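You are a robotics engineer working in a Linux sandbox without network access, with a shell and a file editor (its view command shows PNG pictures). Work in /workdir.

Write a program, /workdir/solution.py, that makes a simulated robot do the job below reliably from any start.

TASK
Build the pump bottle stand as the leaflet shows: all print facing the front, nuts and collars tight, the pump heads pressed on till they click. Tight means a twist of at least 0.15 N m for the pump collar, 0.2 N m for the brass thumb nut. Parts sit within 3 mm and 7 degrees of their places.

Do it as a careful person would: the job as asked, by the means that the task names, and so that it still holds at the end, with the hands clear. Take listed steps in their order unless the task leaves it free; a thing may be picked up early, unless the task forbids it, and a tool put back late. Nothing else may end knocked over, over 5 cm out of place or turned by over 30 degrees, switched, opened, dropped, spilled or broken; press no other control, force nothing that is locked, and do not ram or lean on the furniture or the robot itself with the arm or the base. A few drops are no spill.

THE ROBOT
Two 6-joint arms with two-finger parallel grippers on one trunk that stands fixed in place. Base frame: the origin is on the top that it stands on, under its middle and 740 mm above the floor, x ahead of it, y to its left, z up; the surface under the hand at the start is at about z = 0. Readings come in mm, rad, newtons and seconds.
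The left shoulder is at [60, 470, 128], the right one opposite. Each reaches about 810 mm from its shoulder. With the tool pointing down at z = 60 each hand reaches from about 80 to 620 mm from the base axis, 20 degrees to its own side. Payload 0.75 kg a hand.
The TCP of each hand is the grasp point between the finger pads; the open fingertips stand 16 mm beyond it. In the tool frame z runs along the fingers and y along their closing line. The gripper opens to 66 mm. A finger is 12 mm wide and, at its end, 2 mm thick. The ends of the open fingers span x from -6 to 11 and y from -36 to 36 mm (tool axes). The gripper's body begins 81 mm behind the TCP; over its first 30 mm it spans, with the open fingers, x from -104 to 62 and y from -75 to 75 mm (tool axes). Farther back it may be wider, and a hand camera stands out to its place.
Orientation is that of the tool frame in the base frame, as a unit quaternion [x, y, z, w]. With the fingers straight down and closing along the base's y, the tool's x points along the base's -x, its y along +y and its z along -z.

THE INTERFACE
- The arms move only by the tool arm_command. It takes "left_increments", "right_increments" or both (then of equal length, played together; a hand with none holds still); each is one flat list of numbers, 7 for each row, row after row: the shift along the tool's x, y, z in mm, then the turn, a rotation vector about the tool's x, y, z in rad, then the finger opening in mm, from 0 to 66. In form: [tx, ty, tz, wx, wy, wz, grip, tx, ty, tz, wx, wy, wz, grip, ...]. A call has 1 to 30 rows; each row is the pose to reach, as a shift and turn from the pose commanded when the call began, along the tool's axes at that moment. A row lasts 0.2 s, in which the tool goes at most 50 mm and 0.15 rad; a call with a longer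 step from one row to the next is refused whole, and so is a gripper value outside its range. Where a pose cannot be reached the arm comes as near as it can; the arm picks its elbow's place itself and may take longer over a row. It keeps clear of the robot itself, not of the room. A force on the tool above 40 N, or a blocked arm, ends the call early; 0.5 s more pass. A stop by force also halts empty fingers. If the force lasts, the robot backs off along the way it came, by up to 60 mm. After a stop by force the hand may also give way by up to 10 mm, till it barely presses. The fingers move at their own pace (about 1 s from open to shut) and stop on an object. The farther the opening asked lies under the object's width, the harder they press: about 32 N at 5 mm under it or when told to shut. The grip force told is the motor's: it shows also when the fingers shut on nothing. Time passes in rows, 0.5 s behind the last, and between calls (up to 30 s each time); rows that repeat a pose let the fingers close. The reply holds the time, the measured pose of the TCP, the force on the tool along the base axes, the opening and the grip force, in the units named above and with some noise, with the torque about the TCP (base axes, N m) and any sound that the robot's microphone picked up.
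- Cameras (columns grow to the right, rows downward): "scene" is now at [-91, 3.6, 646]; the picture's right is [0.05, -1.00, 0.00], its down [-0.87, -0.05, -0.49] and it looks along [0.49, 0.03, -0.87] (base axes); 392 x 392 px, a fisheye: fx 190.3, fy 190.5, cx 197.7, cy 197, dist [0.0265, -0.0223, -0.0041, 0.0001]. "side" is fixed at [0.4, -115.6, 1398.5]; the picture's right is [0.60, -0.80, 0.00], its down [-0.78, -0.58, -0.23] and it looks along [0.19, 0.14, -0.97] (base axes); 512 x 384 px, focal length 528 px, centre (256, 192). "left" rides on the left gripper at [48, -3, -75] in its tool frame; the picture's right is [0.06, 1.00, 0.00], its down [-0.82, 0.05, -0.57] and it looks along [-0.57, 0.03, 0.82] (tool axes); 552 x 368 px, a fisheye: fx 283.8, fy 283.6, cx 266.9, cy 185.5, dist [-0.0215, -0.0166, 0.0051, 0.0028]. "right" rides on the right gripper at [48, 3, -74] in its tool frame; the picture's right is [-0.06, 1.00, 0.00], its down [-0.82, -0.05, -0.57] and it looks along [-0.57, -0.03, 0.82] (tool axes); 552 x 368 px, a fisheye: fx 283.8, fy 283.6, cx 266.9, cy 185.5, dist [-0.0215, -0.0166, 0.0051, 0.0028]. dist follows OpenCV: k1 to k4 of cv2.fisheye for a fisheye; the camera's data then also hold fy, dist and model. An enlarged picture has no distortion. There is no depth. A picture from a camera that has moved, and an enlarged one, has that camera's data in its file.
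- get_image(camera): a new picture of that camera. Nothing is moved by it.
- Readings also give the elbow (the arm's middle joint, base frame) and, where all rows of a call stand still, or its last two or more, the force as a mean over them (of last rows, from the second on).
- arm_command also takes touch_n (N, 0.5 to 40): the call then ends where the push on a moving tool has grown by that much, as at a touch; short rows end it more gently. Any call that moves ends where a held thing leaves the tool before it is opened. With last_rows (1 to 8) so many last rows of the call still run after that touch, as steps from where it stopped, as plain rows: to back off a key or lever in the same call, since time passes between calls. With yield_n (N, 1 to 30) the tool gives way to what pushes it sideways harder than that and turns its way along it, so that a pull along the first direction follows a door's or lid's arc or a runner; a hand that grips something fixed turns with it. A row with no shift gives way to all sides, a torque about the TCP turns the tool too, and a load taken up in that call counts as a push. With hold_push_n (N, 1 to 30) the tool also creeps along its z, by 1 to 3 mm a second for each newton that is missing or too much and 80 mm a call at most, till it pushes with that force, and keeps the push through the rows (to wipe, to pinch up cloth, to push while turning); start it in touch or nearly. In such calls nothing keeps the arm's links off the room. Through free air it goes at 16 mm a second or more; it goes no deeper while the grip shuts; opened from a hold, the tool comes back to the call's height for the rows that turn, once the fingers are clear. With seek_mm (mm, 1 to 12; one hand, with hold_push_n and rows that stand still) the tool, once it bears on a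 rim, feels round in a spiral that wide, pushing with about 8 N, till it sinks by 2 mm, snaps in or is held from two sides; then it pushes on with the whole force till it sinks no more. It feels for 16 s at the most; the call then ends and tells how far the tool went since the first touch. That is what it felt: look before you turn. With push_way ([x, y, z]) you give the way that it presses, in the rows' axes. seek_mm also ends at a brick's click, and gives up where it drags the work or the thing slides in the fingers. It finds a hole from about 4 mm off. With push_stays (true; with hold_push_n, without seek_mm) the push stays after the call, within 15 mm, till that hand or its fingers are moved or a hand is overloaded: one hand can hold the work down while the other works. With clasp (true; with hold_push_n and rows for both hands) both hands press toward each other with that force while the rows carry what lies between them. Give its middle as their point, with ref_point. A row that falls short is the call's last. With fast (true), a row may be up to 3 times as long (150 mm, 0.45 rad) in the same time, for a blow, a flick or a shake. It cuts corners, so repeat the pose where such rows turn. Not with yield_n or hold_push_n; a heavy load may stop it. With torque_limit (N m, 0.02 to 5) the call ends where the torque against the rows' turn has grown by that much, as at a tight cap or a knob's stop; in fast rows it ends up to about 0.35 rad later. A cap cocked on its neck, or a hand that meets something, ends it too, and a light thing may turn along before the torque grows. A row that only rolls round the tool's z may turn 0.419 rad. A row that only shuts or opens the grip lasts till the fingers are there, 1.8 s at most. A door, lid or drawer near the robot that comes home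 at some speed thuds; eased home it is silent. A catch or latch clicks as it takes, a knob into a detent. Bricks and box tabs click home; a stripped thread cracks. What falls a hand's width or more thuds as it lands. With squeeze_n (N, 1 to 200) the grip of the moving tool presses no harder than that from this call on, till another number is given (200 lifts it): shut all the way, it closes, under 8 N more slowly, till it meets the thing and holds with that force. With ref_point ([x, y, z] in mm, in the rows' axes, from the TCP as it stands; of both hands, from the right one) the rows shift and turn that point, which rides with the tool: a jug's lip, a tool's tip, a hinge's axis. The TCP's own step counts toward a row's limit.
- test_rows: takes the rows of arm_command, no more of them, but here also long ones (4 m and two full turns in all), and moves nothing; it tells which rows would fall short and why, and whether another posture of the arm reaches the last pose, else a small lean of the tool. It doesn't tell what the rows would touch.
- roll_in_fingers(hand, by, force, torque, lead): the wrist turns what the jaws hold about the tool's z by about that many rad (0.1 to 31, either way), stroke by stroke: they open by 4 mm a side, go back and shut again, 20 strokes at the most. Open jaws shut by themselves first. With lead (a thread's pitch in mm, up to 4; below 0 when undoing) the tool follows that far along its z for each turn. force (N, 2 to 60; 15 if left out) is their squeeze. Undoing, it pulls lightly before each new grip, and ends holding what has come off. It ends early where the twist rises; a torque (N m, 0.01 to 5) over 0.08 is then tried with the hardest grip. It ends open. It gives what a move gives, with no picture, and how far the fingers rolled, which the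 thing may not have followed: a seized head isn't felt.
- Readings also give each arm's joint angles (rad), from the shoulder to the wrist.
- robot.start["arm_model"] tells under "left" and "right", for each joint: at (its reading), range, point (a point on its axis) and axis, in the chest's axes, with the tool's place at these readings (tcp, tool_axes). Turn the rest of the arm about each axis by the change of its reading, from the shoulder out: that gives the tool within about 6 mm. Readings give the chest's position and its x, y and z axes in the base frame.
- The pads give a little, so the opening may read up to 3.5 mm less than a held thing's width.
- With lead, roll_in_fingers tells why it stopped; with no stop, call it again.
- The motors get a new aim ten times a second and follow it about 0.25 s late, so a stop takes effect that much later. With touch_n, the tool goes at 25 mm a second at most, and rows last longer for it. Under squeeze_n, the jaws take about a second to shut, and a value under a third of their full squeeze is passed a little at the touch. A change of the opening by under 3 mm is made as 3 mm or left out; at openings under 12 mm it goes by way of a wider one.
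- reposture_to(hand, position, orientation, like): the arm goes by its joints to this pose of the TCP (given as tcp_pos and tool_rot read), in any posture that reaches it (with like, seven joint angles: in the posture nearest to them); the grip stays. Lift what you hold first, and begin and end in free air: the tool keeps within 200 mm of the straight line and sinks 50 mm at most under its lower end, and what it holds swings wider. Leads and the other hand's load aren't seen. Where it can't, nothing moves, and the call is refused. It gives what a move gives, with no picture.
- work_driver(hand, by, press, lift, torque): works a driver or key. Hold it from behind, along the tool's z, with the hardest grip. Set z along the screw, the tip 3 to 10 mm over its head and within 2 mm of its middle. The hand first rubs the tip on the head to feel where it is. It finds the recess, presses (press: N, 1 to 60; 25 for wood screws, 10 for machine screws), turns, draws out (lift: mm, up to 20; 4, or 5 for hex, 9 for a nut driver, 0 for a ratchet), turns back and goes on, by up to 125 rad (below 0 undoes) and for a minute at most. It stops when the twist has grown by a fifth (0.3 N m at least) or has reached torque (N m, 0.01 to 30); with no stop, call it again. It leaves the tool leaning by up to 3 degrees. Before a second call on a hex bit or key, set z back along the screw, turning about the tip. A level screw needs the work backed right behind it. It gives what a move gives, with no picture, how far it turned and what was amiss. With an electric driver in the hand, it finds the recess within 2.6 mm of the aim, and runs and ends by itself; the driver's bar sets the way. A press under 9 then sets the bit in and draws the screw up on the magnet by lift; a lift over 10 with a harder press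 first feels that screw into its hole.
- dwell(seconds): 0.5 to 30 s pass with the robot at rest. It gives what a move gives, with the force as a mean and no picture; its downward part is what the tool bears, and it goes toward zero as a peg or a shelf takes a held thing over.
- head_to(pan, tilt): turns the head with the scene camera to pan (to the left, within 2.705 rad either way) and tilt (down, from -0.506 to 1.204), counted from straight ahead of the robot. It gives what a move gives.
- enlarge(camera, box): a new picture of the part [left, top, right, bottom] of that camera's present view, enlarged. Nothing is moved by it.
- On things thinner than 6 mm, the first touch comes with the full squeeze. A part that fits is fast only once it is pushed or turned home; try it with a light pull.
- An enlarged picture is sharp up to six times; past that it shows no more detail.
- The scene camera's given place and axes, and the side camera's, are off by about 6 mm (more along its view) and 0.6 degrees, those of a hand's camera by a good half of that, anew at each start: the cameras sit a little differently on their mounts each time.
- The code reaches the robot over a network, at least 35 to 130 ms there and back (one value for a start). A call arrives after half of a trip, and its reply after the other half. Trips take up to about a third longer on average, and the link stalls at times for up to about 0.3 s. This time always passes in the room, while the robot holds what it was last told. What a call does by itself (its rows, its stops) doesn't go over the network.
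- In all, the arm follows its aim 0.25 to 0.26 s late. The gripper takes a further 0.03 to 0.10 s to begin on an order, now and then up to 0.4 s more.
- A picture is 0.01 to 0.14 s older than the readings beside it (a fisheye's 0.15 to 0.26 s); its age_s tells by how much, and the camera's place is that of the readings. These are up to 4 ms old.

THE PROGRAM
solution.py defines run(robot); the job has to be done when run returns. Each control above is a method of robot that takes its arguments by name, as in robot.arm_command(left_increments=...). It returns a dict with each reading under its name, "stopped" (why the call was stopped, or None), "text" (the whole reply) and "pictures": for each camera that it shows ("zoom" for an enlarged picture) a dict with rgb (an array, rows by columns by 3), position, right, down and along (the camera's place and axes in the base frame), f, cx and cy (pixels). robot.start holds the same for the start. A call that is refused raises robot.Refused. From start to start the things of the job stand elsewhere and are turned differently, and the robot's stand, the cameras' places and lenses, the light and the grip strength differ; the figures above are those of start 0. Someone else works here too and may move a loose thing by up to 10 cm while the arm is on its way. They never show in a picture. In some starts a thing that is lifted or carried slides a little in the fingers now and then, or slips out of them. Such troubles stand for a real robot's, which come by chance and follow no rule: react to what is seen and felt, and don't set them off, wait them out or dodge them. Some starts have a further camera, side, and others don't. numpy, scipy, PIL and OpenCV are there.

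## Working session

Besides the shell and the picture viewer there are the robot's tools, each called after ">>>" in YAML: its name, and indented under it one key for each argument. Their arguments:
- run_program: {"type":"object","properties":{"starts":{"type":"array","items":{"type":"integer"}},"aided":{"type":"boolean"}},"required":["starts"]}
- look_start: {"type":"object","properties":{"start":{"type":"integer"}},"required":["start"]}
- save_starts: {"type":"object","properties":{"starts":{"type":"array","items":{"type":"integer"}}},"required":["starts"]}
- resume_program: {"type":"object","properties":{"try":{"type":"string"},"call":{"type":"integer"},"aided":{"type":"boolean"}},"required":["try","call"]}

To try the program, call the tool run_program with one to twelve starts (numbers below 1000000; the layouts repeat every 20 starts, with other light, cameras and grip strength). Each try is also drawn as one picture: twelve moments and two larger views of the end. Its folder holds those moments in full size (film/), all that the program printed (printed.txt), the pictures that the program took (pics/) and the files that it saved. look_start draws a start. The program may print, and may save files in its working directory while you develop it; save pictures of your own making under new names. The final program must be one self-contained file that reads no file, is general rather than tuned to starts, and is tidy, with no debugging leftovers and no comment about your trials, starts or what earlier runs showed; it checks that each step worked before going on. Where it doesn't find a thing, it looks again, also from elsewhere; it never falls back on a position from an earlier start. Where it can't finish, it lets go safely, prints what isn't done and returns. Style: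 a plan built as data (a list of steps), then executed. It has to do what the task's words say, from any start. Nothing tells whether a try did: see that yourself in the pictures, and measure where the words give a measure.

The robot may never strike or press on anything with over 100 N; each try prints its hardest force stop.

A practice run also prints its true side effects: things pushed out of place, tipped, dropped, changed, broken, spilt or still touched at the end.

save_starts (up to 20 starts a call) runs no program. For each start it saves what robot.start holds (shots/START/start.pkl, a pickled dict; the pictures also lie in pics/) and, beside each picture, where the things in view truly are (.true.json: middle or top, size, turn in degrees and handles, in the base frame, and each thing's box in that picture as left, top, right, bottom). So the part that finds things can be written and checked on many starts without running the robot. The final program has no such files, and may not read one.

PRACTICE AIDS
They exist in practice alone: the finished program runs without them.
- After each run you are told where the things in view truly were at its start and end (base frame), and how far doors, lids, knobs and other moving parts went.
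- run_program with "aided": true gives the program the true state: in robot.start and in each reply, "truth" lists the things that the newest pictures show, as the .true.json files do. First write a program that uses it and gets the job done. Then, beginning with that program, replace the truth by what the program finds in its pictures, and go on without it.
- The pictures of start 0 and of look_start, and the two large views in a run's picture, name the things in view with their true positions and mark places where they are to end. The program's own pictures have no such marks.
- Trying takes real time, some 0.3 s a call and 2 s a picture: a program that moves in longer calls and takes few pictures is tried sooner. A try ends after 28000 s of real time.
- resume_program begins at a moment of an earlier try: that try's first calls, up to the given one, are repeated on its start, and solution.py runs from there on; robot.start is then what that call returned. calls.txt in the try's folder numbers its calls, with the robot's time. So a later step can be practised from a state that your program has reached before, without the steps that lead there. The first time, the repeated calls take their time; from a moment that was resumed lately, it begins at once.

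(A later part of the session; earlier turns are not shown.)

```bash
cd /workdir; cat src/p1_geometry.py src/p2_shape.py src/p3_parts.py
```

```text
"""Builds the pump bottle stand with two arms.

Things are found by matching the edges of their known shapes against camera pictures.
One Kalman filter holds their poses together with the errors of the arms, so each picture
also calibrates the hand that took it. The job is the list PLAN at the end of this file.
Lengths are in mm, angles in rad, poses are 4 x 4 matrices.
"""
import itertools
import math
from collections import namedtuple

import cv2
import numpy as np
from scipy.linalg import block_diag
from scipy.spatial import ConvexHull
from scipy.spatial.transform import Rotation

X, Y, Z = np.eye(3)
DEG = math.pi / 180


class Trouble(Exception):
    """A step, or one attempt at it, did not work."""


# ---------------------------------------------------------------- geometry

def norm(v):
    return np.linalg.norm(v, axis=-1)


def unit(v):
    return v / np.maximum(norm(v), 1e-12)[..., None]


def wrap(angle, period=2 * math.pi):
    return (angle + period / 2) % period - period / 2


def pose(rotation, place):
    T = np.eye(4)
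    T[:3, :3], T[:3, 3] = rotation, place
    return T


def inv(T):
    return pose(T[:3, :3].T, -T[:3, :3].T @ T[:3, 3])


def apply(T, points):
    return np.asarray(points, float) @ T[:3, :3].T + T[:3, 3]


def turn(vector):
    """The pose that turns by a rotation vector."""
    return pose(cv2.Rodrigues(np.array(vector, float))[0], 0)


def flat(x=0.0, y=0.0, z=0.0, yaw=0.0):
    """A shift with a turn about z."""
    c, s = math.cos(yaw), math.sin(yaw)
    return pose([[c, -s, 0], [s, c, 0], [0, 0, 1]], [x, y, z])


def twist(six):
    return flat(*six[:3]) @ turn(six[3:])


def untwist(T):
    return np.r_[T[:3, 3], Rotation.from_matrix(T[:3, :3]).as_rotvec()]


def yaw_of(T):
    return math.atan2(T[1, 0], T[0, 0])


def tilt_of(T):
    return math.acos(np.clip(T[2, 2], -1, 1))


def downward(x=0.0, y=0.0, z=0.0, yaw=0.0, lean=0.0):
    """A tool pointing down, its camera looking toward yaw; lean swings the fingers that way."""
    return flat(x, y, z, yaw) @ turn((math.pi - lean) * Y)


# ---------------------------------------------------------------- shapes

class Shape:
    """Sample points on the edges of a thing, and convex solids that hide what is behind them."""

    def __init__(self, step=2.0):
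        self.step = step
        self.edges = np.zeros((0, 16))
        self.solids = []

    def _add(self, points, tangent, face1, face2, radius, crease, tone, sunk=0.0):
        parts = (points, tangent, face1, face2, [radius], [crease], [tone], [sunk])
        rows = [np.broadcast_to(p, (len(points), np.shape(p)[-1])) for p in parts]
        self.edges = np.vstack([self.edges, np.hstack(rows)])

    def line(self, a, b, face1, face2, radius=0.0, crease=True, tone=0):
        """The edge between two faces (given by their normals), rounded by radius.

        A crease also shows where both faces are seen. Tone -1 says that the thing is darker
        than what lies beside its outline, +1 that it is lighter.
        """
        a, b = np.array(a, float), np.array(b, float)
        count = max(1, round(norm(b - a) / self.step))
        points = a + np.outer((np.arange(count) + 0.5) / count, b - a)
        self._add(points, unit(b - a), face1, face2, radius, crease, tone)

    def rim(self, middle, a, b, up=1, out=1, cut=0.0, **style):
        """A level rectangle of half sides a and b; out = -1 makes it the rim of a hole."""
        for side in (1, -1):
            for along, across, length, width in ((X, Y, a, b), (Y, X, b, a)):
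                centre, half = middle + side * width * across, (length - cut) * along
                self.line(centre - half, centre + half, up * Z, out * side * across, **style)

    def solid(self, corners):
        self.solids.append(np.unique(ConvexHull(corners).equations.round(5) + 0.0, axis=0))

    def box(self, low, high):
        self.solid(list(itertools.product(*zip(low, high))))

    def block(self, low, high, radius=0.0, foot=True, **style):
        """A box with rounded edges."""
        low, high = np.array(low, float), np.array(high, float)
        middle, (a, b, c) = (low + high) / 2, (high - low) / 2 - radius
        for up in (1, -1) if foot else (1,):
            self.rim(middle + up * c * Z, a, b, up, radius=radius, **style)
        for i, j in itertools.product((1, -1), repeat=2):
            corner = middle + [i * a, j * b, 0]
            self.line(corner - c * Z, corner + c * Z, i * X, j * Y, radius, **style)
        self.box(low + 0.3 * radius, high - 0.3 * radius)

    def lathe(self, profile, at=(0, 0), solid=True):
        """A round thing. The profile lists (radius, height, show) with the stuff on its right.

        In show, 'o' adds the outline at that corner, 'c' also its crease, and '|' the two
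        sides of the stretch that follows. Holes count as filled, but their chamfers show.
        """
        centre = np.r_[at, 0.0]
        steps = np.diff([p[:2] for p in profile], axis=0)
        faces = unit(steps[:, ::-1] * [-1.0, 1.0])
        for i, (r, z, show) in enumerate(profile):
            if 'o' in show or 'c' in show:
                out = circle(max(12, round(2 * math.pi * r / self.step)))
                one, two = (f[0] * out + f[1] * Z for f in faces[i - 1:i + 1])
                self._add(centre + r * out + z * Z, np.cross(Z, out), one, two, 0, 'c' in show, 0,
                          sunk=max(0, steps[i][1]))
            if i == len(steps):
                break
            r2, z2 = profile[i + 1][:2]
            if '|' in show:
                for side in (1, -1):
                    self.line(centre + z * Z, centre + z2 * Z, 0 * Z, side * Z, r)
            if solid and z2 < z:
                rings = r * circle(16) + z * Z, r2 * circle(16) + z2 * Z
                self.solid(centre + np.vstack(rings))

    def join(self, other, T):
        """Take in another shape at the pose T."""
        directions = other.edges[:, 3:12].reshape(-1, 3) @ T[:3, :3].T
        edges = np.c_[apply(T, other.edges[:, :3]), directions.reshape(-1, 9), other.edges[:, 12:]]
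        self.edges = np.vstack([self.edges, edges])
        self.solids += [planes @ inv(T) for planes in other.solids]

    def outline(self, eye, which):
        """Of these edge points, those that face the eye: place, tangent, outward way and tone."""
        point, tangent, one, two = (self.edges[which, i:i + 3] for i in (0, 3, 6, 9))
        radius, crease, tone, sunk = self.edges[which, 12:].T
        sight = unit(eye - point)
        seen1, seen2 = (one * sight).sum(1), (two * sight).sum(1)
        rod = ~one.any(1)
        border = rod | ((seen1 > 0) != (seen2 > 0))
        shown = border | ((np.minimum(seen1, seen2) > 0.03) & (crease > 0))
        out = unit(np.cross(tangent, sight))
        out *= np.where(rod, two[:, 2], np.sign((out * (one + two)).sum(1) + 1e-9))[:, None]
        graze = np.minimum(radius / (norm(np.cross(tangent, eye - point)) + 1e-9), 0.9)[:, None]
        toward = unit(sight - tangent * (tangent * sight).sum(1)[:, None])
        bulge = np.where(border[:, None], out * np.sqrt(1 - graze ** 2) + toward * graze,
                         unit(one + two))
        point = point + radius[:, None] * bulge
        shown[shown] = ~self.hides(eye, (point + np.outer(sunk, Z))[shown], -0.3)
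        return point[shown], tangent[shown], out[shown], (tone * border)[shown]

    def hides(self, eye, points, margin):
        """Which points lie behind the solids, when these are grown by the margin."""
        hidden = np.zeros(len(points), bool)
        rays = points - eye
        for planes in self.solids:
            speed = rays @ planes[:, :3].T + 1e-12
            meet = (margin - planes[:, 3] - planes[:, :3] @ eye) / speed
            enter = np.where(speed < 0, meet, -np.inf).max(1)
            leave = np.where(speed > 0, meet, np.inf).min(1)
            hidden |= (enter < leave) & (leave > 0) & (enter < 1 - 0.5 / norm(rays))
        return hidden


def circle(count):
    angles = np.arange(count) * 2 * math.pi / count
    return np.c_[np.cos(angles), np.sin(angles), 0 * angles]


# ---------------------------------------------------------------- the parts
# Each part has its origin in the middle of its foot (the pump: under its flange), front at -y.

PITCH, POST_X, SLOT_Y = 62.0, 118.0, -38.0
PLATE_TOP, POCKET_TOP, SLOT_TOP, STUD_FOOT, STUD_TOP = 8.0, 22.0, 16.0, 108.0, 124.0
TRAY_FLOOR, RACK_TOP, FINGER_END = 4.0, 106.0, 16.0
POST = [(0, STUD_TOP, ''), (1.9, STUD_TOP, 'c'), (2.85, STUD_TOP - 1.5, '|'),
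        (2.85, STUD_FOOT + 1, ''), (5, STUD_FOOT, '|'), (5, 20, '')]
NUT = [(3.4, 0, ''), (3.4, 21.2, 'c'), (4.2, 22, 'c'), (12.2, 22, 'c'), (12.7, 21.4, 'c|'),
       (12.7, 8.1, 'o'), (7, 8.1, '|'), (7, 0, 'o'), (0, 0, '')]
COLLAR = [(6.95, 14, ''), (6.95, 16.2, 'c'), (7.75, 17, 'c'), (15.45, 17, 'c'),
          (15.9, 16.35, 'c|'), (15.9, 0, 'o'), (0, 0, '')]
PUMP = [(0, 32.3, ''), (2.5, 32.3, 'c'), (3, 31.8, 'o|'), (3, 20.2, ''), (6.5, 20.2, 'c|'),
        (6.5, 2, ''), (12, 2, 'c|'), (12, 0, 'o'), (7.4, 0, '|'), (7.4, -25, ''), (2, -35, '|'),
        (2, -100, 'o'), (0, -100.5, '')]
HEAD = [(0, 25, ''), (11, 25, 'c'), (12.5, 23.5, 'c|'), (12.5, 14.4, 'o'), (8, 14.4, '|'),
        (8, 0, 'o'), (0, 0, '')]
NECK = [(8.45, 100, ''), (8.45, 121, 'c'), (9.45, 122, ''), (11.7, 122, ''), (12, 121.7, 'o|'),
        (12, 100, '')]


def grid(*axes):
    return np.array(list(itertools.product(*axes)), float)


def round_shape(profile, step=1.5):
    shape = Shape(step)
    shape.lathe(profile)
    return shape


def stand_shape():
    shape = Shape(step=4)
    shape.rim(PLATE_TOP * Z, 128.7, 47.0, cut=2)
    shape.box([-130, -48, 0], [130, 48, PLATE_TOP])
    for x in (-PITCH, 0, PITCH):
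        for y, a, b, top in ((0, 25.6, 25.6, POCKET_TOP), (SLOT_Y, 26.5, 5.5, SLOT_TOP)):
            shape.rim(np.array([x, y, top]), a, b, cut=2, crease=False, tone=-1)
            for side in (1, -1):
                shape.box([x - a, y + side * b, 8], [x + a, y + side * (b - 3), top - 1])
                shape.box([x + side * a, y - b, 8], [x + side * (a - 3), y + b, top - 1])
        shape.rim(np.array([x, 0, POCKET_TOP - 1.3]), 22.55, 22.55, out=-1, cut=3, crease=False,
                  tone=-1)
    for x in (-POST_X, POST_X):
        shape.lathe(POST, at=(x, 0))
    return shape


def sign_shape():
    shape = Shape(step=1.5)
    shape.block([-23, -2, 0], [23, 2, 26], 0.4)
    return shape


def bottle_shape():
    shape = Shape(step=3)
    shape.block([-22, -22, 0], [22, 22, 100], 4.7, crease=False)
    shape.step = 1.5
    shape.lathe(NECK)
    return shape


def bar_shape():
    shape = Shape(step=4)
    shape.block([-128, -19, 0], [128, 19, 5])
    shape.step = 2.5
    for x, r in ((-POST_X, 4.45), (-PITCH, 13.3), (0, 13.3), (PITCH, 13.3), (POST_X, 4.45)):
        shape.lathe([(r, 0, ''), (r, 5, 'c'), (r + 1, 5, '')], at=(x, 0))
    return shape


def head_shape():
    shape = round_shape(HEAD)
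    shape.block([-4, -34, 17], [4, -8, 24], 1.7, crease=False)
    return shape


def rack_shape():
    shape = Shape()
    shape.box([-108, -17, RACK_TOP - 3], [108, 17, RACK_TOP])
    for side in (1, -1):
        shape.box([side * 108, -17, 0], [side * 103, 17, RACK_TOP])
    return shape


def finger_edges(opening):
    """The outline of the finger ends, in the tool's frame."""
    shape = Shape(step=1.5)
    for side in (1, -1):
        y = side * (opening / 2 - 0.18)
        near, far = np.array([8.46, y, 15.74]), np.array([-1.64, y, 15.74])
        back = near + 1.7 * side * Y
        shape.line(near, far, Z, -side * Y, tone=-1)
        shape.line(far, far + 30 * np.array([-0.36, 0.10 * side, -1]), -X, -side * Y, tone=-1)
        shape.line(near, back, Z, X, tone=-1)
        shape.line(back, back + 35 * np.array([0.19, 0.47 * side, -1]), X, side * Y, tone=-1)
    return shape


def finger_solids(opening):
    """What the fingers hide, in the tool's frame."""
    shape = Shape()
    wedge = np.vstack([grid((-1.6, 8.5), (0, 1.7), [FINGER_END]), grid((-22, 19), (5.5, 28), [-40])])
    for side, corners in itertools.product((1, -1), (wedge, grid((-30, 27), (7, 45), (-75, -36)))):
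        shape.solid((corners + opening / 2 * Y) * [1, side, 1])
    return shape


def gripper_points(opening):
    """Points on the fingers and on the face of the gripper's body, in the tool's frame."""
    back = np.arange(0, 90, 4.0)[:, None, None]
    ends = grid((-1.6, 3.5, 8.5), (0, 1.7), [FINGER_END])
    slopes = grid((-0.36, 0, 0.19), (0.1, 0.47), [-1])
    finger = (ends + back * slopes).reshape(-1, 3) + opening / 2 * Y
    body = grid(np.linspace(-104, 62, 22), np.linspace(-75, 75, 20), [-81])
    return np.vstack([finger, finger * [1, -1, 1], body])


class Kind:
    """A part's shape, the turn after which that repeats (0: round), points inside it at which
    its colour shows, and rows of points over its lettering."""

    def __init__(self, shape, period=0.0, core=None, lettering=None):
        self.shape, self.period, self.core, self.lettering = shape, period, core, lettering


def rows(half, y, low, high):
    heights, along = np.arange(low, high, 1.0), np.arange(-half, half, 0.4)
    return grid(along, [y], heights).reshape(len(along), -1, 3).swapaxes(0, 1)


STAND = Kind(stand_shape(), 2 * math.pi,
             np.vstack([grid((-86, -38, -24, 24, 38, 86), (-24, 24), [19]),
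                        grid((-78, -46, -16, 16, 46, 78), (-41.5, -35), [14])]))
RACK = Kind(rack_shape())
SIGN = Kind(sign_shape(), math.pi, grid((-19, -10, 0, 10, 19), [0], (12, 23)), rows(16, -2, 12, 22))
BOTTLE = Kind(bottle_shape(), math.pi / 2, grid((-15, 0, 15), (-15, 0, 15), (8, 94)),
              rows(13, -22, 42, 84))
BAR = Kind(bar_shape(), math.pi, grid((-105, -85, -31, 31, 85, 105), (-13, 13), [3]))
THUMB_NUT = Kind(round_shape(NUT), 0, 9 * circle(10) + 19 * Z)
PUMP_BODY = Kind(round_shape(PUMP), 0, np.vstack([9 * circle(6) + Z, grid([0], [0], (8, 16, 26))]))
PUMP_COLLAR = Kind(round_shape(COLLAR, 2), 0, 12 * circle(10) + 15 * Z)
PUMP_HEAD = Kind(head_shape(), 2 * math.pi,
                 np.vstack([7 * circle(6) + 21 * Z, grid([0], (-18, -24, -30), [21])]))

# The ranges of hue (degrees), saturation and brightness (1: the picture's bright parts).
COLOURS = {'green': ((85, 170), (0.3, 1), (0.1, 9)), 'purple': ((245, 315), (0.25, 1), (0.1, 9)),
           'orange': ((5, 35), (0.6, 1), (0.2, 9)), 'brass': ((35, 62), (0.5, 1), (0.15, 9)),
           'white': ((0, 360), (0, 0.3), (0.7, 9)), 'steel': ((0, 360), (0, 0.3), (0.35, 9)),
           'black': ((0, 360), (0, 1), (0, 0.33))}
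```

```bash
cd /workdir; cat src/p4_view.py src/p5_belief.py src/p6_kin.py
```

```text
# ---------------------------------------------------------------- pictures

class View:
    """One picture, with the camera's pose as read."""

    BINS = 8

    def __init__(self, picture, arm=None):
        self.arm = arm
        self.rgb = picture['rgb']
        self.light = ((self.rgb / 255.0) ** 2.2).astype(np.float32)
        self.size = np.array(self.rgb.shape[1::-1])
        self.focal = np.array([picture['f'], picture.get('fy', picture['f'])])
        self.centre = np.array([picture['cx'], picture['cy']]) - 0.5
        self.fisheye = picture.get('dist')
        self.T = camera_pose(picture)
        self.joints, self.opening = (arm.q, arm.opening) if arm else (None, None)
        self._maps = {}

    def project(self, points):
        """Pixels of points given in the camera's frame."""
        if self.fisheye is None:
            return self.centre + self.focal * points[..., :2] / np.maximum(points[..., 2:], 1e-3)
        off = np.maximum(norm(points[..., :2]), 1e-9)
        angle = np.arctan2(off, points[..., 2])
        angle = angle * np.polyval([*self.fisheye[::-1], 1], np.minimum(angle, 1.4) ** 2)
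        return self.centre + self.focal * points[..., :2] * (angle / off)[..., None]

    def inside(self, pixels):
        ok = np.all((pixels > 3) & (pixels < self.size - 4), axis=-1)
        return ok if self.fisheye is None else ok & (norm((pixels - self.centre) / self.focal) < 1)

    def shows(self, colour, points):
        """Whether the picture has that colour at points given in the camera's frame."""
        if colour not in self._maps:
            hsv = cv2.cvtColor(cv2.blur(self.rgb, (3, 3)).astype(np.float32), cv2.COLOR_RGB2HSV)
            hsv[..., 2] /= np.percentile(hsv[..., 2], 90)
            low, high = np.array(COLOURS[colour]).T
            self._maps[colour] = np.all((hsv >= low) & (hsv <= high), axis=2)
        pixels = self.project(points)
        index = np.clip(pixels + 0.5, 0, self.size - 1).astype(int)
        return self._maps[colour][index[..., 1], index[..., 0]] & self.inside(pixels)

    def grain(self, points):
        """How strongly the light changes in fine detail along each row of points."""
        pixels = self.project(points).astype(np.float32)
        light = cv2.remap(self.light.mean(2), pixels, None, cv2.INTER_LINEAR)
        fine, coarse = (cv2.blur(light, (width, 1)) for width in (2, 11))
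        return np.median(np.abs(fine - coarse) / (coarse + 0.02), axis=1)

    def crossings(self, pixels, normals, reach, tone):
        """Edges on short lines through the pixels: their offsets and strengths (0 to 1)."""
        along = np.arange(-reach - 1.5, reach + 1.51, 0.5)
        aside = np.arange(-1.5, 1.6)[:, None] * (normals[:, ::-1] * [1, -1])[:, None, None]
        grid = pixels[:, None, None] + along[:, None, None] * normals[:, None, None] + aside
        grid = grid.astype(np.float32).reshape(len(pixels), -1, 2)
        line = cv2.remap(self.light, grid, None, cv2.INTER_LINEAR, None, cv2.BORDER_REPLICATE)
        line = line.reshape(len(pixels), len(along), 4, 3).mean(2)
        slope = line[:, 4:] - line[:, :-4] + line[:, 3:-1] - line[:, 1:-3]
        level = (line.mean(1, keepdims=True) + line.mean((1, 2), keepdims=True)) / 2
        steep = norm(slope / (level + 0.01))
        before, here, after = steep[:, :-2], steep[:, 1:-1], steep[:, 2:]
        shift = 0.5 * (before - after) / np.minimum(before - 2 * here + after, -1e-9)
        contrast = norm(slope / ((line[:, 4:] + line[:, :-4]) / 2 + 0.015))[:, 1:-1] / 3
        real = (here >= before) & (here > after) & (slope.sum(2)[:, 1:-1] * tone[:, None] <= 0)
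        return along[3:-3] + 0.5 * np.clip(shift, -1, 1), real * np.clip(contrast / 0.25 - 0.2, 0, 1)

    def nearness(self, spread):
        """For each direction, how near each pixel is to an edge that runs that way."""
        if spread not in self._maps:
            image = np.log(cv2.GaussianBlur(self.light, (0, 0), 0.9) + 0.012)
            dx, dy = (cv2.Sobel(image, cv2.CV_32F, *d, scale=1 / 8) for d in ((1, 0), (0, 1)))
            flow = (dx * dx - dy * dy).mean(2) + 2j * (dx * dy).mean(2)
            steep = np.sqrt(np.abs(flow))
            crest = steep > 0.8 * cv2.dilate(steep, np.ones((3, 3)))
            strength = crest * np.clip(steep / 0.05 - 0.35, 0, 1)
            maps = []
            for way in np.arange(self.BINS) * 2 * math.pi / self.BINS:
                match = np.clip(np.cos(np.angle(flow) - way) * 2.5 - 1.2, 0, 1)
                edges = (strength * match).astype(np.float32)
                wide = cv2.dilate(edges, np.ones((2 * spread + 1,) * 2))
                near = cv2.GaussianBlur(wide, (0, 0), 0.7 * spread)
                maps.append(near - 0.6 * cv2.blur(near, (12 * spread + 1,) * 2))
            self._maps[spread] = np.pad(np.array(maps)[:, 1:-1, 1:-1], ((0, 0), (1, 1), (1, 1)))
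        return self._maps[spread]

    def samples(self, shape, seen, screens=()):
        """The visible edge points of a shape at the pose seen: points, pixels, normals, tones.

        Screens are (shape, pose in the camera) of other things that may stand in the way.
        """
        pixels = self.project(apply(seen, shape.edges[:, :3]))
        near = np.all(np.abs(pixels / self.size - 0.5) < 0.7, axis=1)
        points, tangent, out, tone = shape.outline(inv(seen)[:3, 3], near)
        placed = apply(seen, points)
        keep = self.inside(self.project(placed)) & (placed[:, 2] > 5)
        for other, T in screens:
            keep[keep] = ~other.hides(inv(T)[:3, 3], apply(inv(T), placed[keep]), 0.8)
        points, pixels = points[keep], self.project(placed[keep])
        ahead = unit(self.project(apply(seen, points + 0.1 * tangent[keep])) - pixels)
        beside = self.project(apply(seen, points + 0.1 * out[keep])) - pixels
        normals = ahead[:, ::-1] * [1, -1]
        normals *= np.where((normals * beside).sum(1) < 0, -1, 1)[:, None]
        return points, pixels, normals, tone[keep]

    def sweep(self, shape, seen, shifts, spread, screens=()):
        """How well the edges match when the shape is moved by each shift (camera frame)."""
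        points, _, normals, _ = self.samples(shape, seen, screens)
        if len(points) < 10:
            return np.zeros(len(shifts))
        some = np.linspace(0, len(points) - 1, min(len(points), 90)).astype(int)
        ways = np.round(np.arctan2(*normals[some].T[::-1]) * self.BINS / math.pi).astype(int)
        placed = (apply(seen, points[some]) + shifts[:, None]).astype(np.float32)
        pixels = np.clip(self.project(placed) + 0.5, 0, self.size - 1).astype(int)
        return self.nearness(spread)[ways % self.BINS, pixels[..., 1], pixels[..., 0]].mean(1)

    def pull(self, shape, seen, blur, screens=()):
        """A function that tells, for a pose near seen, how the picture's edges pull on it.

        It gives the information matrix and the pull on a twist in the camera's frame, and the
        share of the edge points that lie on an edge.
        """
        points, pixels, normals, tone = self.samples(shape, seen, screens)
        if len(points) < 10:
            return lambda T: (np.zeros((6, 6)), np.zeros(6), 0.0)
        offsets, strength = self.crossings(pixels, normals, round(2 + 1.6 * blur), tone)
        placed = apply(seen, points)
        moved = np.stack([self.project(placed + 0.01 * e) - pixels for e in (X, Y, Z)], 1)
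        slope = (moved * normals[:, None]).sum(2) / 0.01
        slope = np.hstack([slope, np.cross(placed, slope)])

        def forces(T):
            gap = offsets - (normals * (self.project(apply(T, points)) - pixels)).sum(1)[:, None]
            vote = strength * np.exp(-0.5 * (gap / blur) ** 2)
            total = vote.sum(1) + 1e-9
            trust = total / (total + 0.25)
            weight = trust / blur ** 2 * min(1.0, 100 / len(points))
            return (slope.T @ (slope * weight[:, None]),
                    slope.T @ (weight * (vote * gap).sum(1) / total), (trust > 0.45).mean())
        return forces


def camera_pose(picture):
    u, _, vt = np.linalg.svd(np.array([picture['right'], picture['down'], picture['along']]).T)
    return pose(u @ vt, picture['position'])


# ---------------------------------------------------------------- what is known

class Belief:
    """A Kalman filter over named blocks of small errors."""

    def __init__(self):
        self.blocks = {}
        self.mean = np.zeros(0)
        self.cov = np.zeros((0, 0))

    def reset(self, key, spread):
        """Forget all about a block and give it these standard deviations."""
        if key not in self.blocks:
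            self.blocks[key] = np.arange(len(self.mean), len(self.mean) + len(spread))
            self.mean = np.r_[self.mean, np.zeros(len(spread))]
            self.cov = block_diag(self.cov, np.eye(len(spread)))
        self.fade(key, 0.0, spread)

    def fade(self, key, kept, noise):
        """Keep a share of what is known about a block, and add noise."""
        i = self.blocks[key]
        self.mean[i] *= kept
        self.cov[i] *= kept
        self.cov[:, i] *= kept
        self.cov[i, i] += np.square(noise)

    def __getitem__(self, key):
        return self.mean[self.blocks[key]]

    def slopes(self, predict, keys):
        """The predicted pose, and how it twists with each error in these blocks."""
        T = predict()
        slopes = np.zeros((6, len(self.mean)))
        for i in np.concatenate([self.blocks[key] for key in keys]):
            self.mean[i] += 1e-4
            change = predict() @ inv(T)
            self.mean[i] -= 1e-4
            spin = (change - change.T)[[2, 0, 1], [1, 2, 0]] / 2
            slopes[:, i] = np.r_[change[:3, 3], spin] / 1e-4
        return T, slopes

    def fit(self, predict, keys, pull, start, blurs):
        """Pull the predicted pose onto the edges of a picture; nothing is kept yet.

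        Gives the new mean and covariance, the share of matched edge points, and the surprise
        (the size of the change in standard deviations).
        """
        prior, T = self.mean.copy(), start
        for blur in blurs:
            forces = pull(T, blur)
            base, slopes = self.slopes(predict, keys)
            gain = self.cov @ slopes.T
            stiffness = np.linalg.inv(slopes @ gain)
            for _ in range(5):
                info, force, share = forces(T)
                change = untwist(T @ inv(base)) + slopes @ (self.mean - prior)
                step = np.linalg.solve(info + stiffness, force - stiffness @ change)
                T, change = twist(step) @ T, change + step
            self.mean = prior + gain @ stiffness @ change
        mean, self.mean = self.mean, prior
        learnt = stiffness - stiffness @ np.linalg.solve(info + stiffness, stiffness)
        cov = self.cov - gain @ learnt @ gain.T
        return Fit(mean, (cov + cov.T) / 2, share, math.sqrt(change @ stiffness @ change), T)


Fit = namedtuple('Fit', 'mean cov share surprise seen')


# ---------------------------------------------------------------- the arms

UPPER_ARM, FOREARM, HAND = np.array([59.55, 300.0]), 300.0, 199.7
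MOUNTS = {'left': [48.3, -2.8, -74.95, -0.4900, -0.4614, 1.4595],
          'right': [48.35, 2.85, -75.57, -0.4688, -0.4980, 1.5740]}


class Linkage:
    """The kinematics of one arm, as read and as it truly is."""

    OFFSET = np.array([0.022, 0.015, 0.015, 0.045, 0.04, 0.04])
    WANDER = np.array([0.001, 0.0015, 0.0015, 0.002, 0.002, 0.002])
    WANDER_WAY = 0.8
    BEND = np.array([0.0, -0.018, 0.0])

    def __init__(self, name, belief):
        self.name, self.belief = name, belief
        self.side = 1 if name == 'left' else -1
        self.shoulder = np.array([60.0, 470.0 * self.side, 128.0])
        self.mount = twist(np.array(MOUNTS[name]))
        self.keys = [(name, what) for what in ('offset', 'wander', 'bend', 'mount')]
        spreads = self.OFFSET, self.WANDER, [0.009] * 3, [3, 3, 4.5] + [0.006] * 3
        for key, spread in zip(self.keys, spreads):
            belief.reset(key, spread)
        self.calibrated_at = np.zeros(6)

    def frames(self, q):
        """Elbow, wrist and tool at the joint angles q."""
        elbow = (flat(*self.shoulder, q[0]) @ turn(q[1] * Y)
                 @ flat(UPPER_ARM[0], 0, UPPER_ARM[1]) @ turn(q[2] * Y))
        wrist = elbow @ flat(0, 0, FOREARM, q[3]) @ turn(q[4] * Y)
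        return elbow, wrist, wrist @ flat(0, 0, HAND, q[5])

    def pose_for(self, q):
        return self.frames(q)[2]

    def joints_for(self, T):
        """The elbow-up joint angles for a pose of the tool."""
        to_wrist = apply(T, -HAND * Z) - self.shoulder
        span, upper = norm(to_wrist), norm(UPPER_ARM)
        if not 100 < span < upper + FOREARM:
            raise Trouble('the pose is out of reach')
        heading = math.atan2(to_wrist[1], to_wrist[0])
        slope = math.atan2(norm(to_wrist[:2]), to_wrist[2])
        lift = slope - math.acos((upper ** 2 + span ** 2 - FOREARM ** 2) / (2 * upper * span))
        lift -= math.atan2(*UPPER_ARM)
        fore = slope + math.acos((FOREARM ** 2 + span ** 2 - upper ** 2) / (2 * FOREARM * span))
        R = inv(flat(yaw=heading) @ turn(fore * Y)) @ T
        return np.array([heading, lift, fore - lift, math.atan2(R[1, 2], R[0, 2]), tilt_of(R),
                         math.atan2(R[2, 1], -R[2, 0])])

    def errors(self, q):
        """True joint angles minus read ones: offsets, a wandering part, bending by weight."""
        offset, wander, bend = (self.belief[key] for key in self.keys[:3])
        upper, fore, hand = np.sin(np.cumsum(q[[1, 2, 4]]) + [0.2, 0, 0])
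        load = [0.5 * upper + 0.4 * fore + 0.1 * hand, 0.4 * fore + 0.1 * hand, 0.3 * hand]
        errors = offset + wander
        errors[[1, 2, 4]] += (bend + self.BEND) * load
        return errors

    def true_pose(self, q):
        return self.pose_for(q + self.errors(q))

    def true_mount(self):
        return self.mount @ twist(self.belief[self.keys[3]])

    def joints_to_reach(self, T):
        """The readings at which the tool truly is at T."""
        true = self.joints_for(T)
        return true - self.errors(true - self.errors(true))

    def age_calibration(self, q):
        """Let the wandering errors fade by the way that the joints have gone."""
        kept = math.exp(-(norm(q - self.calibrated_at) + 0.01) / self.WANDER_WAY)
        self.belief.fade(self.keys[1], kept, self.WANDER * math.sqrt(1 - kept ** 2))
        self.calibrated_at = q
```

```bash
cd /workdir; cat src/p8_world.py; cat dev/drive.py dev/ov.py dev/sub.py
```

```text
# ---------------------------------------------------------------- finding things

class Thing:
    """A thing whose pose is tracked: in the room, in a hand or on the stand."""

    def __init__(self, name, kind, belief, colour=None):
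        self.name, self.kind, self.belief, self.colour = name, kind, belief, colour
        self.parent, self.base, self.pivot = None, None, None
        self.printed, self.seated = None, False

    def put(self, T, doubt, parent=None, pivot=None):
        """Start anew from a pose in the parent's frame.

        The doubt gives the standard deviations of a shift (mm) and a turn (degrees) along and
        about the axes of the pivot, which is the thing's own frame unless another is given.
        """
        self.parent, self.pivot = parent, T if pivot is None else pivot
        self.base = inv(self.pivot) @ T
        self.belief.reset(self, np.zeros(6))
        self.loosen(doubt)

    def loosen(self, doubt):
        """Allow that it has moved by about so much."""
        spin = DEG if self.kind.period else 0.0
        self.belief.fade(self, 1.0, np.multiply(doubt, [1, 1, 1, DEG, DEG, spin]))

    @property
    def local(self):
        return self.pivot @ twist(self.belief[self]) @ self.base

    @property
    def T(self):
        if isinstance(self.parent, Arm):
            return self.parent.tool @ self.local
        return self.parent.T @ self.local if self.parent else self.local

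    @property
    def points(self):
        return apply(self.T, self.kind.shape.edges[:, :3])


def stages(size):
    """Multiples of a standard deviation to try, where one of them makes so many search steps."""
    count = min(10, int(1.25 * size))
    return np.arange(-count, count + 1) * 2.5 / max(count, 1)


class Eyes:
    """Takes pictures and draws from them what they tell about things and arms."""

    def __init__(self, robot, belief, things):
        self.robot, self.belief, self.things = robot, belief, things
        self.lenses = {name: View(picture) for name, picture in robot.start['pictures'].items()}
        belief.reset('scene', [7, 7, 9] + [0.014] * 3)
        belief.reset('glance', np.zeros(6))

    def turn_head(self, pan, tilt):
        self.robot.head_to(pan=pan, tilt=tilt)
        self.lenses['scene'] = self.picture('scene')

    def picture(self, camera, points=None, arm=None):
        """A picture, enlarged to hold these points (camera frame) where that helps."""
        lens = self.lenses[camera]
        if points is not None:
            pixels = np.clip(lens.project(points), 0, lens.size)
            low, high = pixels.min(0), pixels.max(0)
            size = max((high - low).max() + 8, lens.size[0] / (4 if arm else 6))
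            if size < 0.8 * lens.size[1]:
                corner = np.clip((low + high - size) / 2, 0, lens.size - size)
                box = [int(v) for v in np.r_[corner, np.floor(corner) + size]]
                reply = self.robot.enlarge(camera=camera, box=box)
                return View(reply['pictures']['zoom'], arm)
        return View(self.robot.get_image(camera=camera)['pictures'][camera], arm)

    def overview(self, middle, half):
        """The scene camera's picture of the room around a point."""
        points = np.array(middle) + half * circle(4)
        to_camera = inv(self.camera(self.lenses['scene']))
        return self.picture('scene', apply(to_camera, points))

    def camera(self, view):
        if view.arm:
            return view.arm.true_pose(view.joints) @ view.arm.true_mount()
        return view.T @ twist(self.belief['scene'])

    def screens(self, view, thing):
        """The fingers and the other known things, as the view has them."""
        to_camera = inv(self.camera(view))
        found = [(other.kind.shape, to_camera @ other.T) for other in self.things
                 if other is not thing and other.base is not None
                 and not (other.seated and other.parent is thing)]
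        if view.arm:
            found.append((finger_solids(view.opening), inv(view.arm.true_mount())))
        return found

    def gauge_fingers(self, arm):
        """Learn from the finger ends where the camera sits on the hand."""
        shape = finger_edges(arm.opening)
        view = self.picture(arm.name, apply(inv(arm.mount), shape.edges[:, :3]), arm)
        fit = self.match(view, shape, lambda: inv(arm.true_mount()), arm.keys[3:], ())
        return self.accept(fit, 0.88)

    def shoot(self, arm, points, margin=5.0):
        """A hand's picture of these points in the room."""
        arm.age_calibration(arm.q)
        points = apply(inv(arm.tool @ arm.true_mount()), points)
        around = margin * np.vstack([np.eye(3), -np.eye(3)])[:, None]
        return self.picture(arm.name, (points + around).reshape(-1, 3), arm)

    def look(self, arm, thing, *doubts, margin=8.0):
        """Measure a thing in a new picture of a hand; gives the view if it matched."""
        view = self.shoot(arm, thing.points, margin)
        return view if self.measure(view, thing, *doubts) else None

    def measure(self, view, thing, *doubts):
        """Match a thing near where it is believed to be, and keep the result if it is good.

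        The doubts are ways in which it may have moved, the likeliest first.
        """
        best, cov = None, self.belief.cov
        for doubt in doubts or [np.zeros(6)]:
            self.belief.cov = cov.copy()
            thing.loosen(doubt)
            fit = self.try_fit(view, thing)
            if fit and fit.surprise < 6 and (best is None or fit.share > best.share + 0.06):
                best = fit
            if best and best.share > 0.88:
                break
        self.belief.cov = cov
        return self.accept(best, 0.55)

    def try_fit(self, view, thing, start=None):
        arm = view.arm
        if arm and thing.parent is arm:
            keys, predict = [arm.keys[3], thing], lambda: inv(arm.true_mount()) @ thing.local
        else:
            keys = (arm.keys if arm else ['scene']) + [thing]
            keys += [thing.parent] * isinstance(thing.parent, Thing)
            predict = lambda: inv(self.camera(view)) @ thing.T
        return self.match(view, self.laden(thing), predict, keys, self.screens(view, thing), start)

    def laden(self, thing):
        """The shape of a thing with all that sits on it."""
        shape = Shape()
        shape.join(thing.kind.shape, flat())
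        for other in self.things:
            if other.seated and other.parent is thing:
                shape.join(other.kind.shape, other.local)
        return shape

    def accept(self, fit, share):
        good = fit is not None and fit.share >= share
        if good:
            self.belief.mean, self.belief.cov = fit.mean, fit.cov
        return good

    def match(self, view, shape, nominal, keys, screens, start=None):
        belief = self.belief
        belief.reset('glance', [0.08 if view.arm else 0.8] * 3 + [0.001] * 3)

        def predict():
            return nominal() @ twist(belief['glance'])

        keys = keys + ['glance']
        seen, slopes = belief.slopes(predict, keys)
        points = view.samples(shape, seen, screens)[0]
        if len(points) < 15:
            return None
        points = apply(seen, points)
        scale = view.focal[0] / np.median(points[:, 2] if view.fisheye is None else norm(points))
        fine = max(0.8, 0.14 * scale)
        step = 0.0
        if start is None:
            cov = slopes @ belief.cov @ slopes.T
            start, step = self.rough(view, shape, seen, cov, points, scale, screens)
        blurs = [*np.geomspace(max(2.5 * fine, 1.5 * step), fine, 4), fine]
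        return belief.fit(predict, keys, lambda T, blur: view.pull(shape, T, blur, screens),
                          start, blurs)

    @staticmethod
    def rough(view, shape, seen, cov, points, scale, screens):
        """The best pose on a grid over the uncertain shifts and the least known turn, and its step (px)."""
        middle = points.mean(0)
        at_middle = np.hstack([np.eye(3), np.cross(np.eye(3), middle).T])
        shift_cov = at_middle @ cov @ at_middle.T
        to_pixels = (view.project(middle + 0.01 * np.eye(3)) - view.project(middle)).T / 0.01
        pixel_cov = to_pixels @ shift_cov @ to_pixels.T
        reach = 3.5 * math.sqrt(np.linalg.eigvalsh(pixel_cov)[-1])
        spins, axes = np.linalg.eigh(cov[3:, 3:])
        spread, lever, ray = math.sqrt(spins[-1]), scale * norm(points - middle).max(), unit(middle)
        depth = (ray @ np.linalg.solve(shift_cov, ray)) ** -0.5
        swing, zoom = lever * spread, lever * depth / norm(middle)
        if max(reach, 2.5 * swing, 2.5 * zoom) < 4:
            return seen, 0.0
        step = max(1.5, reach / 25)
        line = np.arange(-int(reach / step), int(reach / step) + 1) * step
        offsets = grid(line, line)
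        weighted = offsets @ np.linalg.inv(pixel_cov)
        distance = (weighted * offsets).sum(1)
        shifts = (weighted @ to_pixels @ shift_cov)[distance < 13]
        best, best_score = seen, -1.0
        for spin, dive in grid(*(stages(size / step) for size in (swing, zoom))):
            turned = (flat(*middle + dive * depth * ray) @ turn(spin * spread * axes[:, -1])
                      @ flat(*-middle) @ seen)
            scores = view.sweep(shape, turned, shifts, math.ceil(step), screens)
            scores -= 0.004 * (distance[distance < 13] + spin ** 2 + dive ** 2)
            if scores.max() > best_score:
                best, best_score = flat(*shifts[scores.argmax()]) @ turned, scores.max()
        return best, step

    def candidates(self, view, thing, rest):
        """Scored poses on the table at which the thing, resting in the pose rest, may be seen."""
        kind, to_camera = thing.kind, inv(self.camera(view))
        places = grid(np.arange(70, 530, 3), np.arange(-600, 600, 3), [0])
        middles = apply(to_camera, places + apply(rest, kind.core.mean(0)))
        places = places[view.inside(view.project(middles)) & (middles[:, 2] > 0)]
        period = kind.period if tilt_of(rest) < 0.1 else 2 * math.pi
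        size = norm(apply(rest, kind.shape.edges[:, :3])[:, :2]).max()
        found = []
        for yaw in np.linspace(0, period, max(1, round(period * size / 6)), endpoint=False):
            T = flat(yaw=yaw) @ rest
            near = places
            for part in np.array_split(apply(T, kind.core), 2):
                share = view.shows(thing.colour, apply(to_camera, near[:, None] + part)).mean(1)
                near = near[share > 0.55]
            cells = np.floor(near / 120) @ [1, 100, 0]
            for cell in np.unique(cells):
                spots = near[cells == cell]
                middle = spots.mean(0)
                scores = view.sweep(kind.shape, to_camera @ flat(*middle) @ T,
                                    (spots - middle) @ to_camera[:3, :3].T, 2)
                for i in np.argsort(-scores)[:12]:
                    found.append((scores[i], view, flat(*spots[i]) @ T))
        return found

    def find(self, views, thing, rests, doubt):
        """Search the views for a thing where they show no other known thing."""
        thing.base, core = None, thing.kind.core
        found = [c for view in views for rest in rests for c in self.candidates(view, thing, rest)]
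        tried, best = [], None
        for score, view, T in sorted(found, key=lambda c: -c[0]):
            points = apply(T, core)
            if any(norm(points - other).max() < 20 for other in tried):
                continue
            if self.covered(view, thing, points, 3.0).mean() > 0.4:
                continue
            tried.append(points)
            thing.put(T, doubt)
            fit = self.try_fit(view, thing)
            if fit and fit.surprise < 6:
                colour = view.shows(thing.colour, apply(fit.seen, core)).mean()
                worth = fit.share + 0.3 * colour + 0.5 * score
                if colour > 0.5 and (best is None or worth > best[0]):
                    best = worth, view, T, fit.seen
            if len(tried) == 5:
                break
        if best:
            _, view, T, seen = best
            thing.put(T, doubt)
            thing.loosen(level(60, 20))
            if self.accept(self.try_fit(view, thing, seen), 0.55):
                return view
        thing.base = None
        return None

    def covered(self, view, thing, points, margin):
        """Which points in the room the view has inside or behind something else."""
        points = apply(inv(self.camera(view)), points)
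        hidden = ~view.inside(view.project(points))
        for shape, T in self.screens(view, thing):
            hidden |= shape.hides(inv(T)[:3, 3], apply(inv(T), points), margin)
        return hidden

    def read_print(self, view, thing):
        """Note which sides of a thing show lettering in the view, and which are blank."""
        camera = self.camera(view)
        for side in range(len(thing.printed)):
            T = thing.T @ flat(yaw=side * thing.kind.period)
            points = apply(T, thing.kind.lettering)
            hidden = self.covered(view, thing, points[:, ::8].reshape(-1, 3), 1.0)
            seen = ~hidden.reshape(len(points), -1).any(1)
            if seen.mean() > 0.6 and unit(camera[:3, 3] - points.mean((0, 1))) @ T[:3, 1] < -0.12:
                grain = np.percentile(view.grain(apply(inv(camera), points[seen])), 85)
                print('   print', thing.name, side, round(float(grain), 3), round(yaw_of(T) / DEG))
                thing.printed[side] += np.clip(grain / 0.025 - 1, -1, 1) * (1 if view.arm else 0.4)
"""dev driver: runs the plan with logging, overlays and checkpoints"""
import sys; sys.path.insert(0,'/workdir/dev')
import lib,io,traceback,json
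from lib import *
class Robo:
    def __init__(s,robot,n=0): s._r=robot; s.start=robot.start; s.Refused=robot.Refused; s.n=n; s.t=0
    def __getattr__(s,name):
        def f(**k):
            r=getattr(s._r,name)(**k); s.n+=1; s.t=r.get('time_s',s.t)
            txt=r['text']
            if r.get('stopped') or name in('roll_in_fingers',) or 'click' in txt.lower() or 'thud' in txt.lower() or 'out of reach' in txt or 'sound' in txt.lower() or 'hear' in txt.lower():
                keep=[l for l in txt.split('\n') if not l.startswith(('left_','right_','chest','head ','time_s'))]
                print(f'   [{s.n}] !',' | '.join(l for l in keep if 'joints allow' not in l)[:300])
            return r
        return f
T0=time.time()
STATE=dict(robot=None,fits=[],k=0)
_match=Eyes.match; _measure=Eyes.measure; _settle=Arm.settle; _grip=Arm.set_grip
def match(self,view,shape,nominal,keys,screens,*a):
    before=nominal(); fit=_match(self,view,shape,nominal,keys,screens,*a); STATE['fits'].append((view,shape,screens,fit,before)); return fit
def measure(self,view,thing,*doubts):
    STATE['fits']=[]; ok=_measure(self,view,thing,*doubts); F=[f for f in STATE['fits'] if f[3]]; n=STATE['robot'].n
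    if not F: return ok
    view,shape,screens,fit,before=([f for f in F if f[3].mean is self.belief.mean] or [max(F,key=lambda f:f[3].share)])[0]
    d=inv(before)@fit.seen
    if view.arm or not ok or STATE.get('all'):
        print(f'   [{n}] see {thing.name}{" (held)" if isinstance(thing.parent,Arm) else ""}: {"ok" if ok else "FAIL"} {"/".join("%.2f"%f[3].share for f in F)} s{fit.surprise:.1f} d={d[:3,3].round(1)} {(untwist(d)[3:]/DEG).round(1)}')
        os.makedirs('ov',exist_ok=True); STATE['k']+=1
        cv2.imwrite(f'ov/{n:04d}_{STATE["k"]:03d}.jpg',draw(view,shape,fit.seen,screens),[cv2.IMWRITE_JPEG_QUALITY,90])
    return ok
def settle(self,T,point=(0,0,0),*a,**k):
    n=STATE['robot'].n; m0=apply(T,point)-apply(self.tool,point); r=_settle(self,T,point,*a,**k); m=apply(T,point)-apply(self.tool,point)
    print(f'   [{n}] settle {r} {STATE["robot"].n-n} calls miss {m0.round(1)} -> {m.round(1)} {norm(untwist(inv(T)@self.tool)[3:])/DEG:.1f}deg strain {self.strain():.1f}'); return r
def set_grip(self,o,**k):
    r=_grip(self,o,**k); print(f'   [{STATE["robot"].n}] grip {o:.0f} -> {self.opening:.1f} force {self.reply[self.name+"_grip_force"]}'); return r
Eyes.match=match; Eyes.measure=measure; Arm.settle=settle; Arm.set_grip=set_grip
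def named():
    d={k:v for k,v in vars(lib).items() if isinstance(v,Kind)}; d['PLAN']=PLAN; return d
class P(pickle.Pickler):
    def persistent_id(s,o):
        if isinstance(o,Robo): return 'robot'
        if isinstance(o,Kind) or o is PLAN: return [k for k,v in named().items() if v is o][0]
class U(pickle.Unpickler):
    def persistent_load(s,i): return STATE['robot'] if i=='robot' else named()[i]
def checkpoint(b,i):
    os.makedirs('ck',exist_ok=True)
    for v in b.eyes.lenses.values(): v._maps={}
    with open(f'ck/{i}.pkl','wb') as f: P(f).dump((b,b.robot.n))
def resume(robot,run,i):
    quiet(); run=os.path.basename(glob.glob(f'/workdir/runs/{run}*')[0])
    R=STATE['robot']=Robo(robot); b,R.n=U(open(f'/workdir/runs/{run}/ck/{i}.pkl','rb')).load()
    for a in b.arms.values():
        if not hasattr(a,'friction'): print(a.sag); a.sag=np.array([0,.022,.006,0,0,0]); a.friction=np.array([.002,.019,.006,.003,.005,.003])
    for t in b.things:
        if not hasattr(t,'seated'): t.seated=t.parent is b.stand
    return b
def quiet():
    f=open('log.txt','w',buffering=1); sys.stdout=f
def begin(robot):
    quiet()
    R=STATE['robot']=Robo(robot); b=Builder(R,PLAN); b.survey()
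    print('survey',[(t.name,t.T[:2,3].round().tolist()) if t.base is not None else (t.name,None) for t in b.things if t.base is None or t.kind is STAND]); return b
def steps(b,first,last,do=None):
    for i in range(first,last):
        s=PLAN[i]; checkpoint(b,i); print(f'== {i} {s.name} call {b.robot.n} t={b.robot.t:.0f} real {time.time()-T0:.0f} cpu {time.process_time():.0f}')
        try: (do or (lambda s:s.action(b,s)))(s)
        except Exception as e: print('!!',repr(e),[(f.name,f.lineno) for f in traceback.extract_tb(e.__traceback__) if 'src' in f.filename]); return False
    checkpoint(b,last); print(f'== end call {b.robot.n} t={b.robot.t:.0f} real {time.time()-T0:.0f}',[((a.sag*1000).round(),(a.friction*1000).round()) for a in b.arms.values()]); return True
import sys; sys.path.insert(0,'/workdir/dev')
from lib import *
run=glob.glob(f'/workdir/runs/{sys.argv[1]}*')[0]; cols=int(sys.argv[2]); w=int(sys.argv[3]); ims=[]
for a in sys.argv[4:]:
    lo,hi=(map(int,a.split('-')) if '-' in a else (int(a),int(a)))
    for f in sorted(glob.glob(run+'/ov/*')):
        n=int(os.path.basename(f)[:4])
        if lo<=n<=hi:
            im=cv2.imread(f); h,ww=im.shape[:2]; s=max(h,ww); im=np.pad(im,((0,s-h),(0,s-ww),(0,0))); cv2.putText(im,str(n),(5,30),0,1,(0,255,255),2); ims.append(im)
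tile(ims,cols,w); print(len(ims))
def sub(f,a,b):
    f={'1':'src/p1_geometry.py','2':'src/p2_shape.py','3':'src/p3_parts.py','4':'src/p4_view.py','5':'src/p5_belief.py','6':'src/p6_kin.py','7':'src/p7_arm.py','8':'src/p8_world.py','9':'src/p9_job.py'}.get(str(f),f)
    s=open('/workdir/'+f).read(); assert s.count(a)==1,(f,a,s.count(a)); open('/workdir/'+f,'w').write(s.replace(a,b))
```

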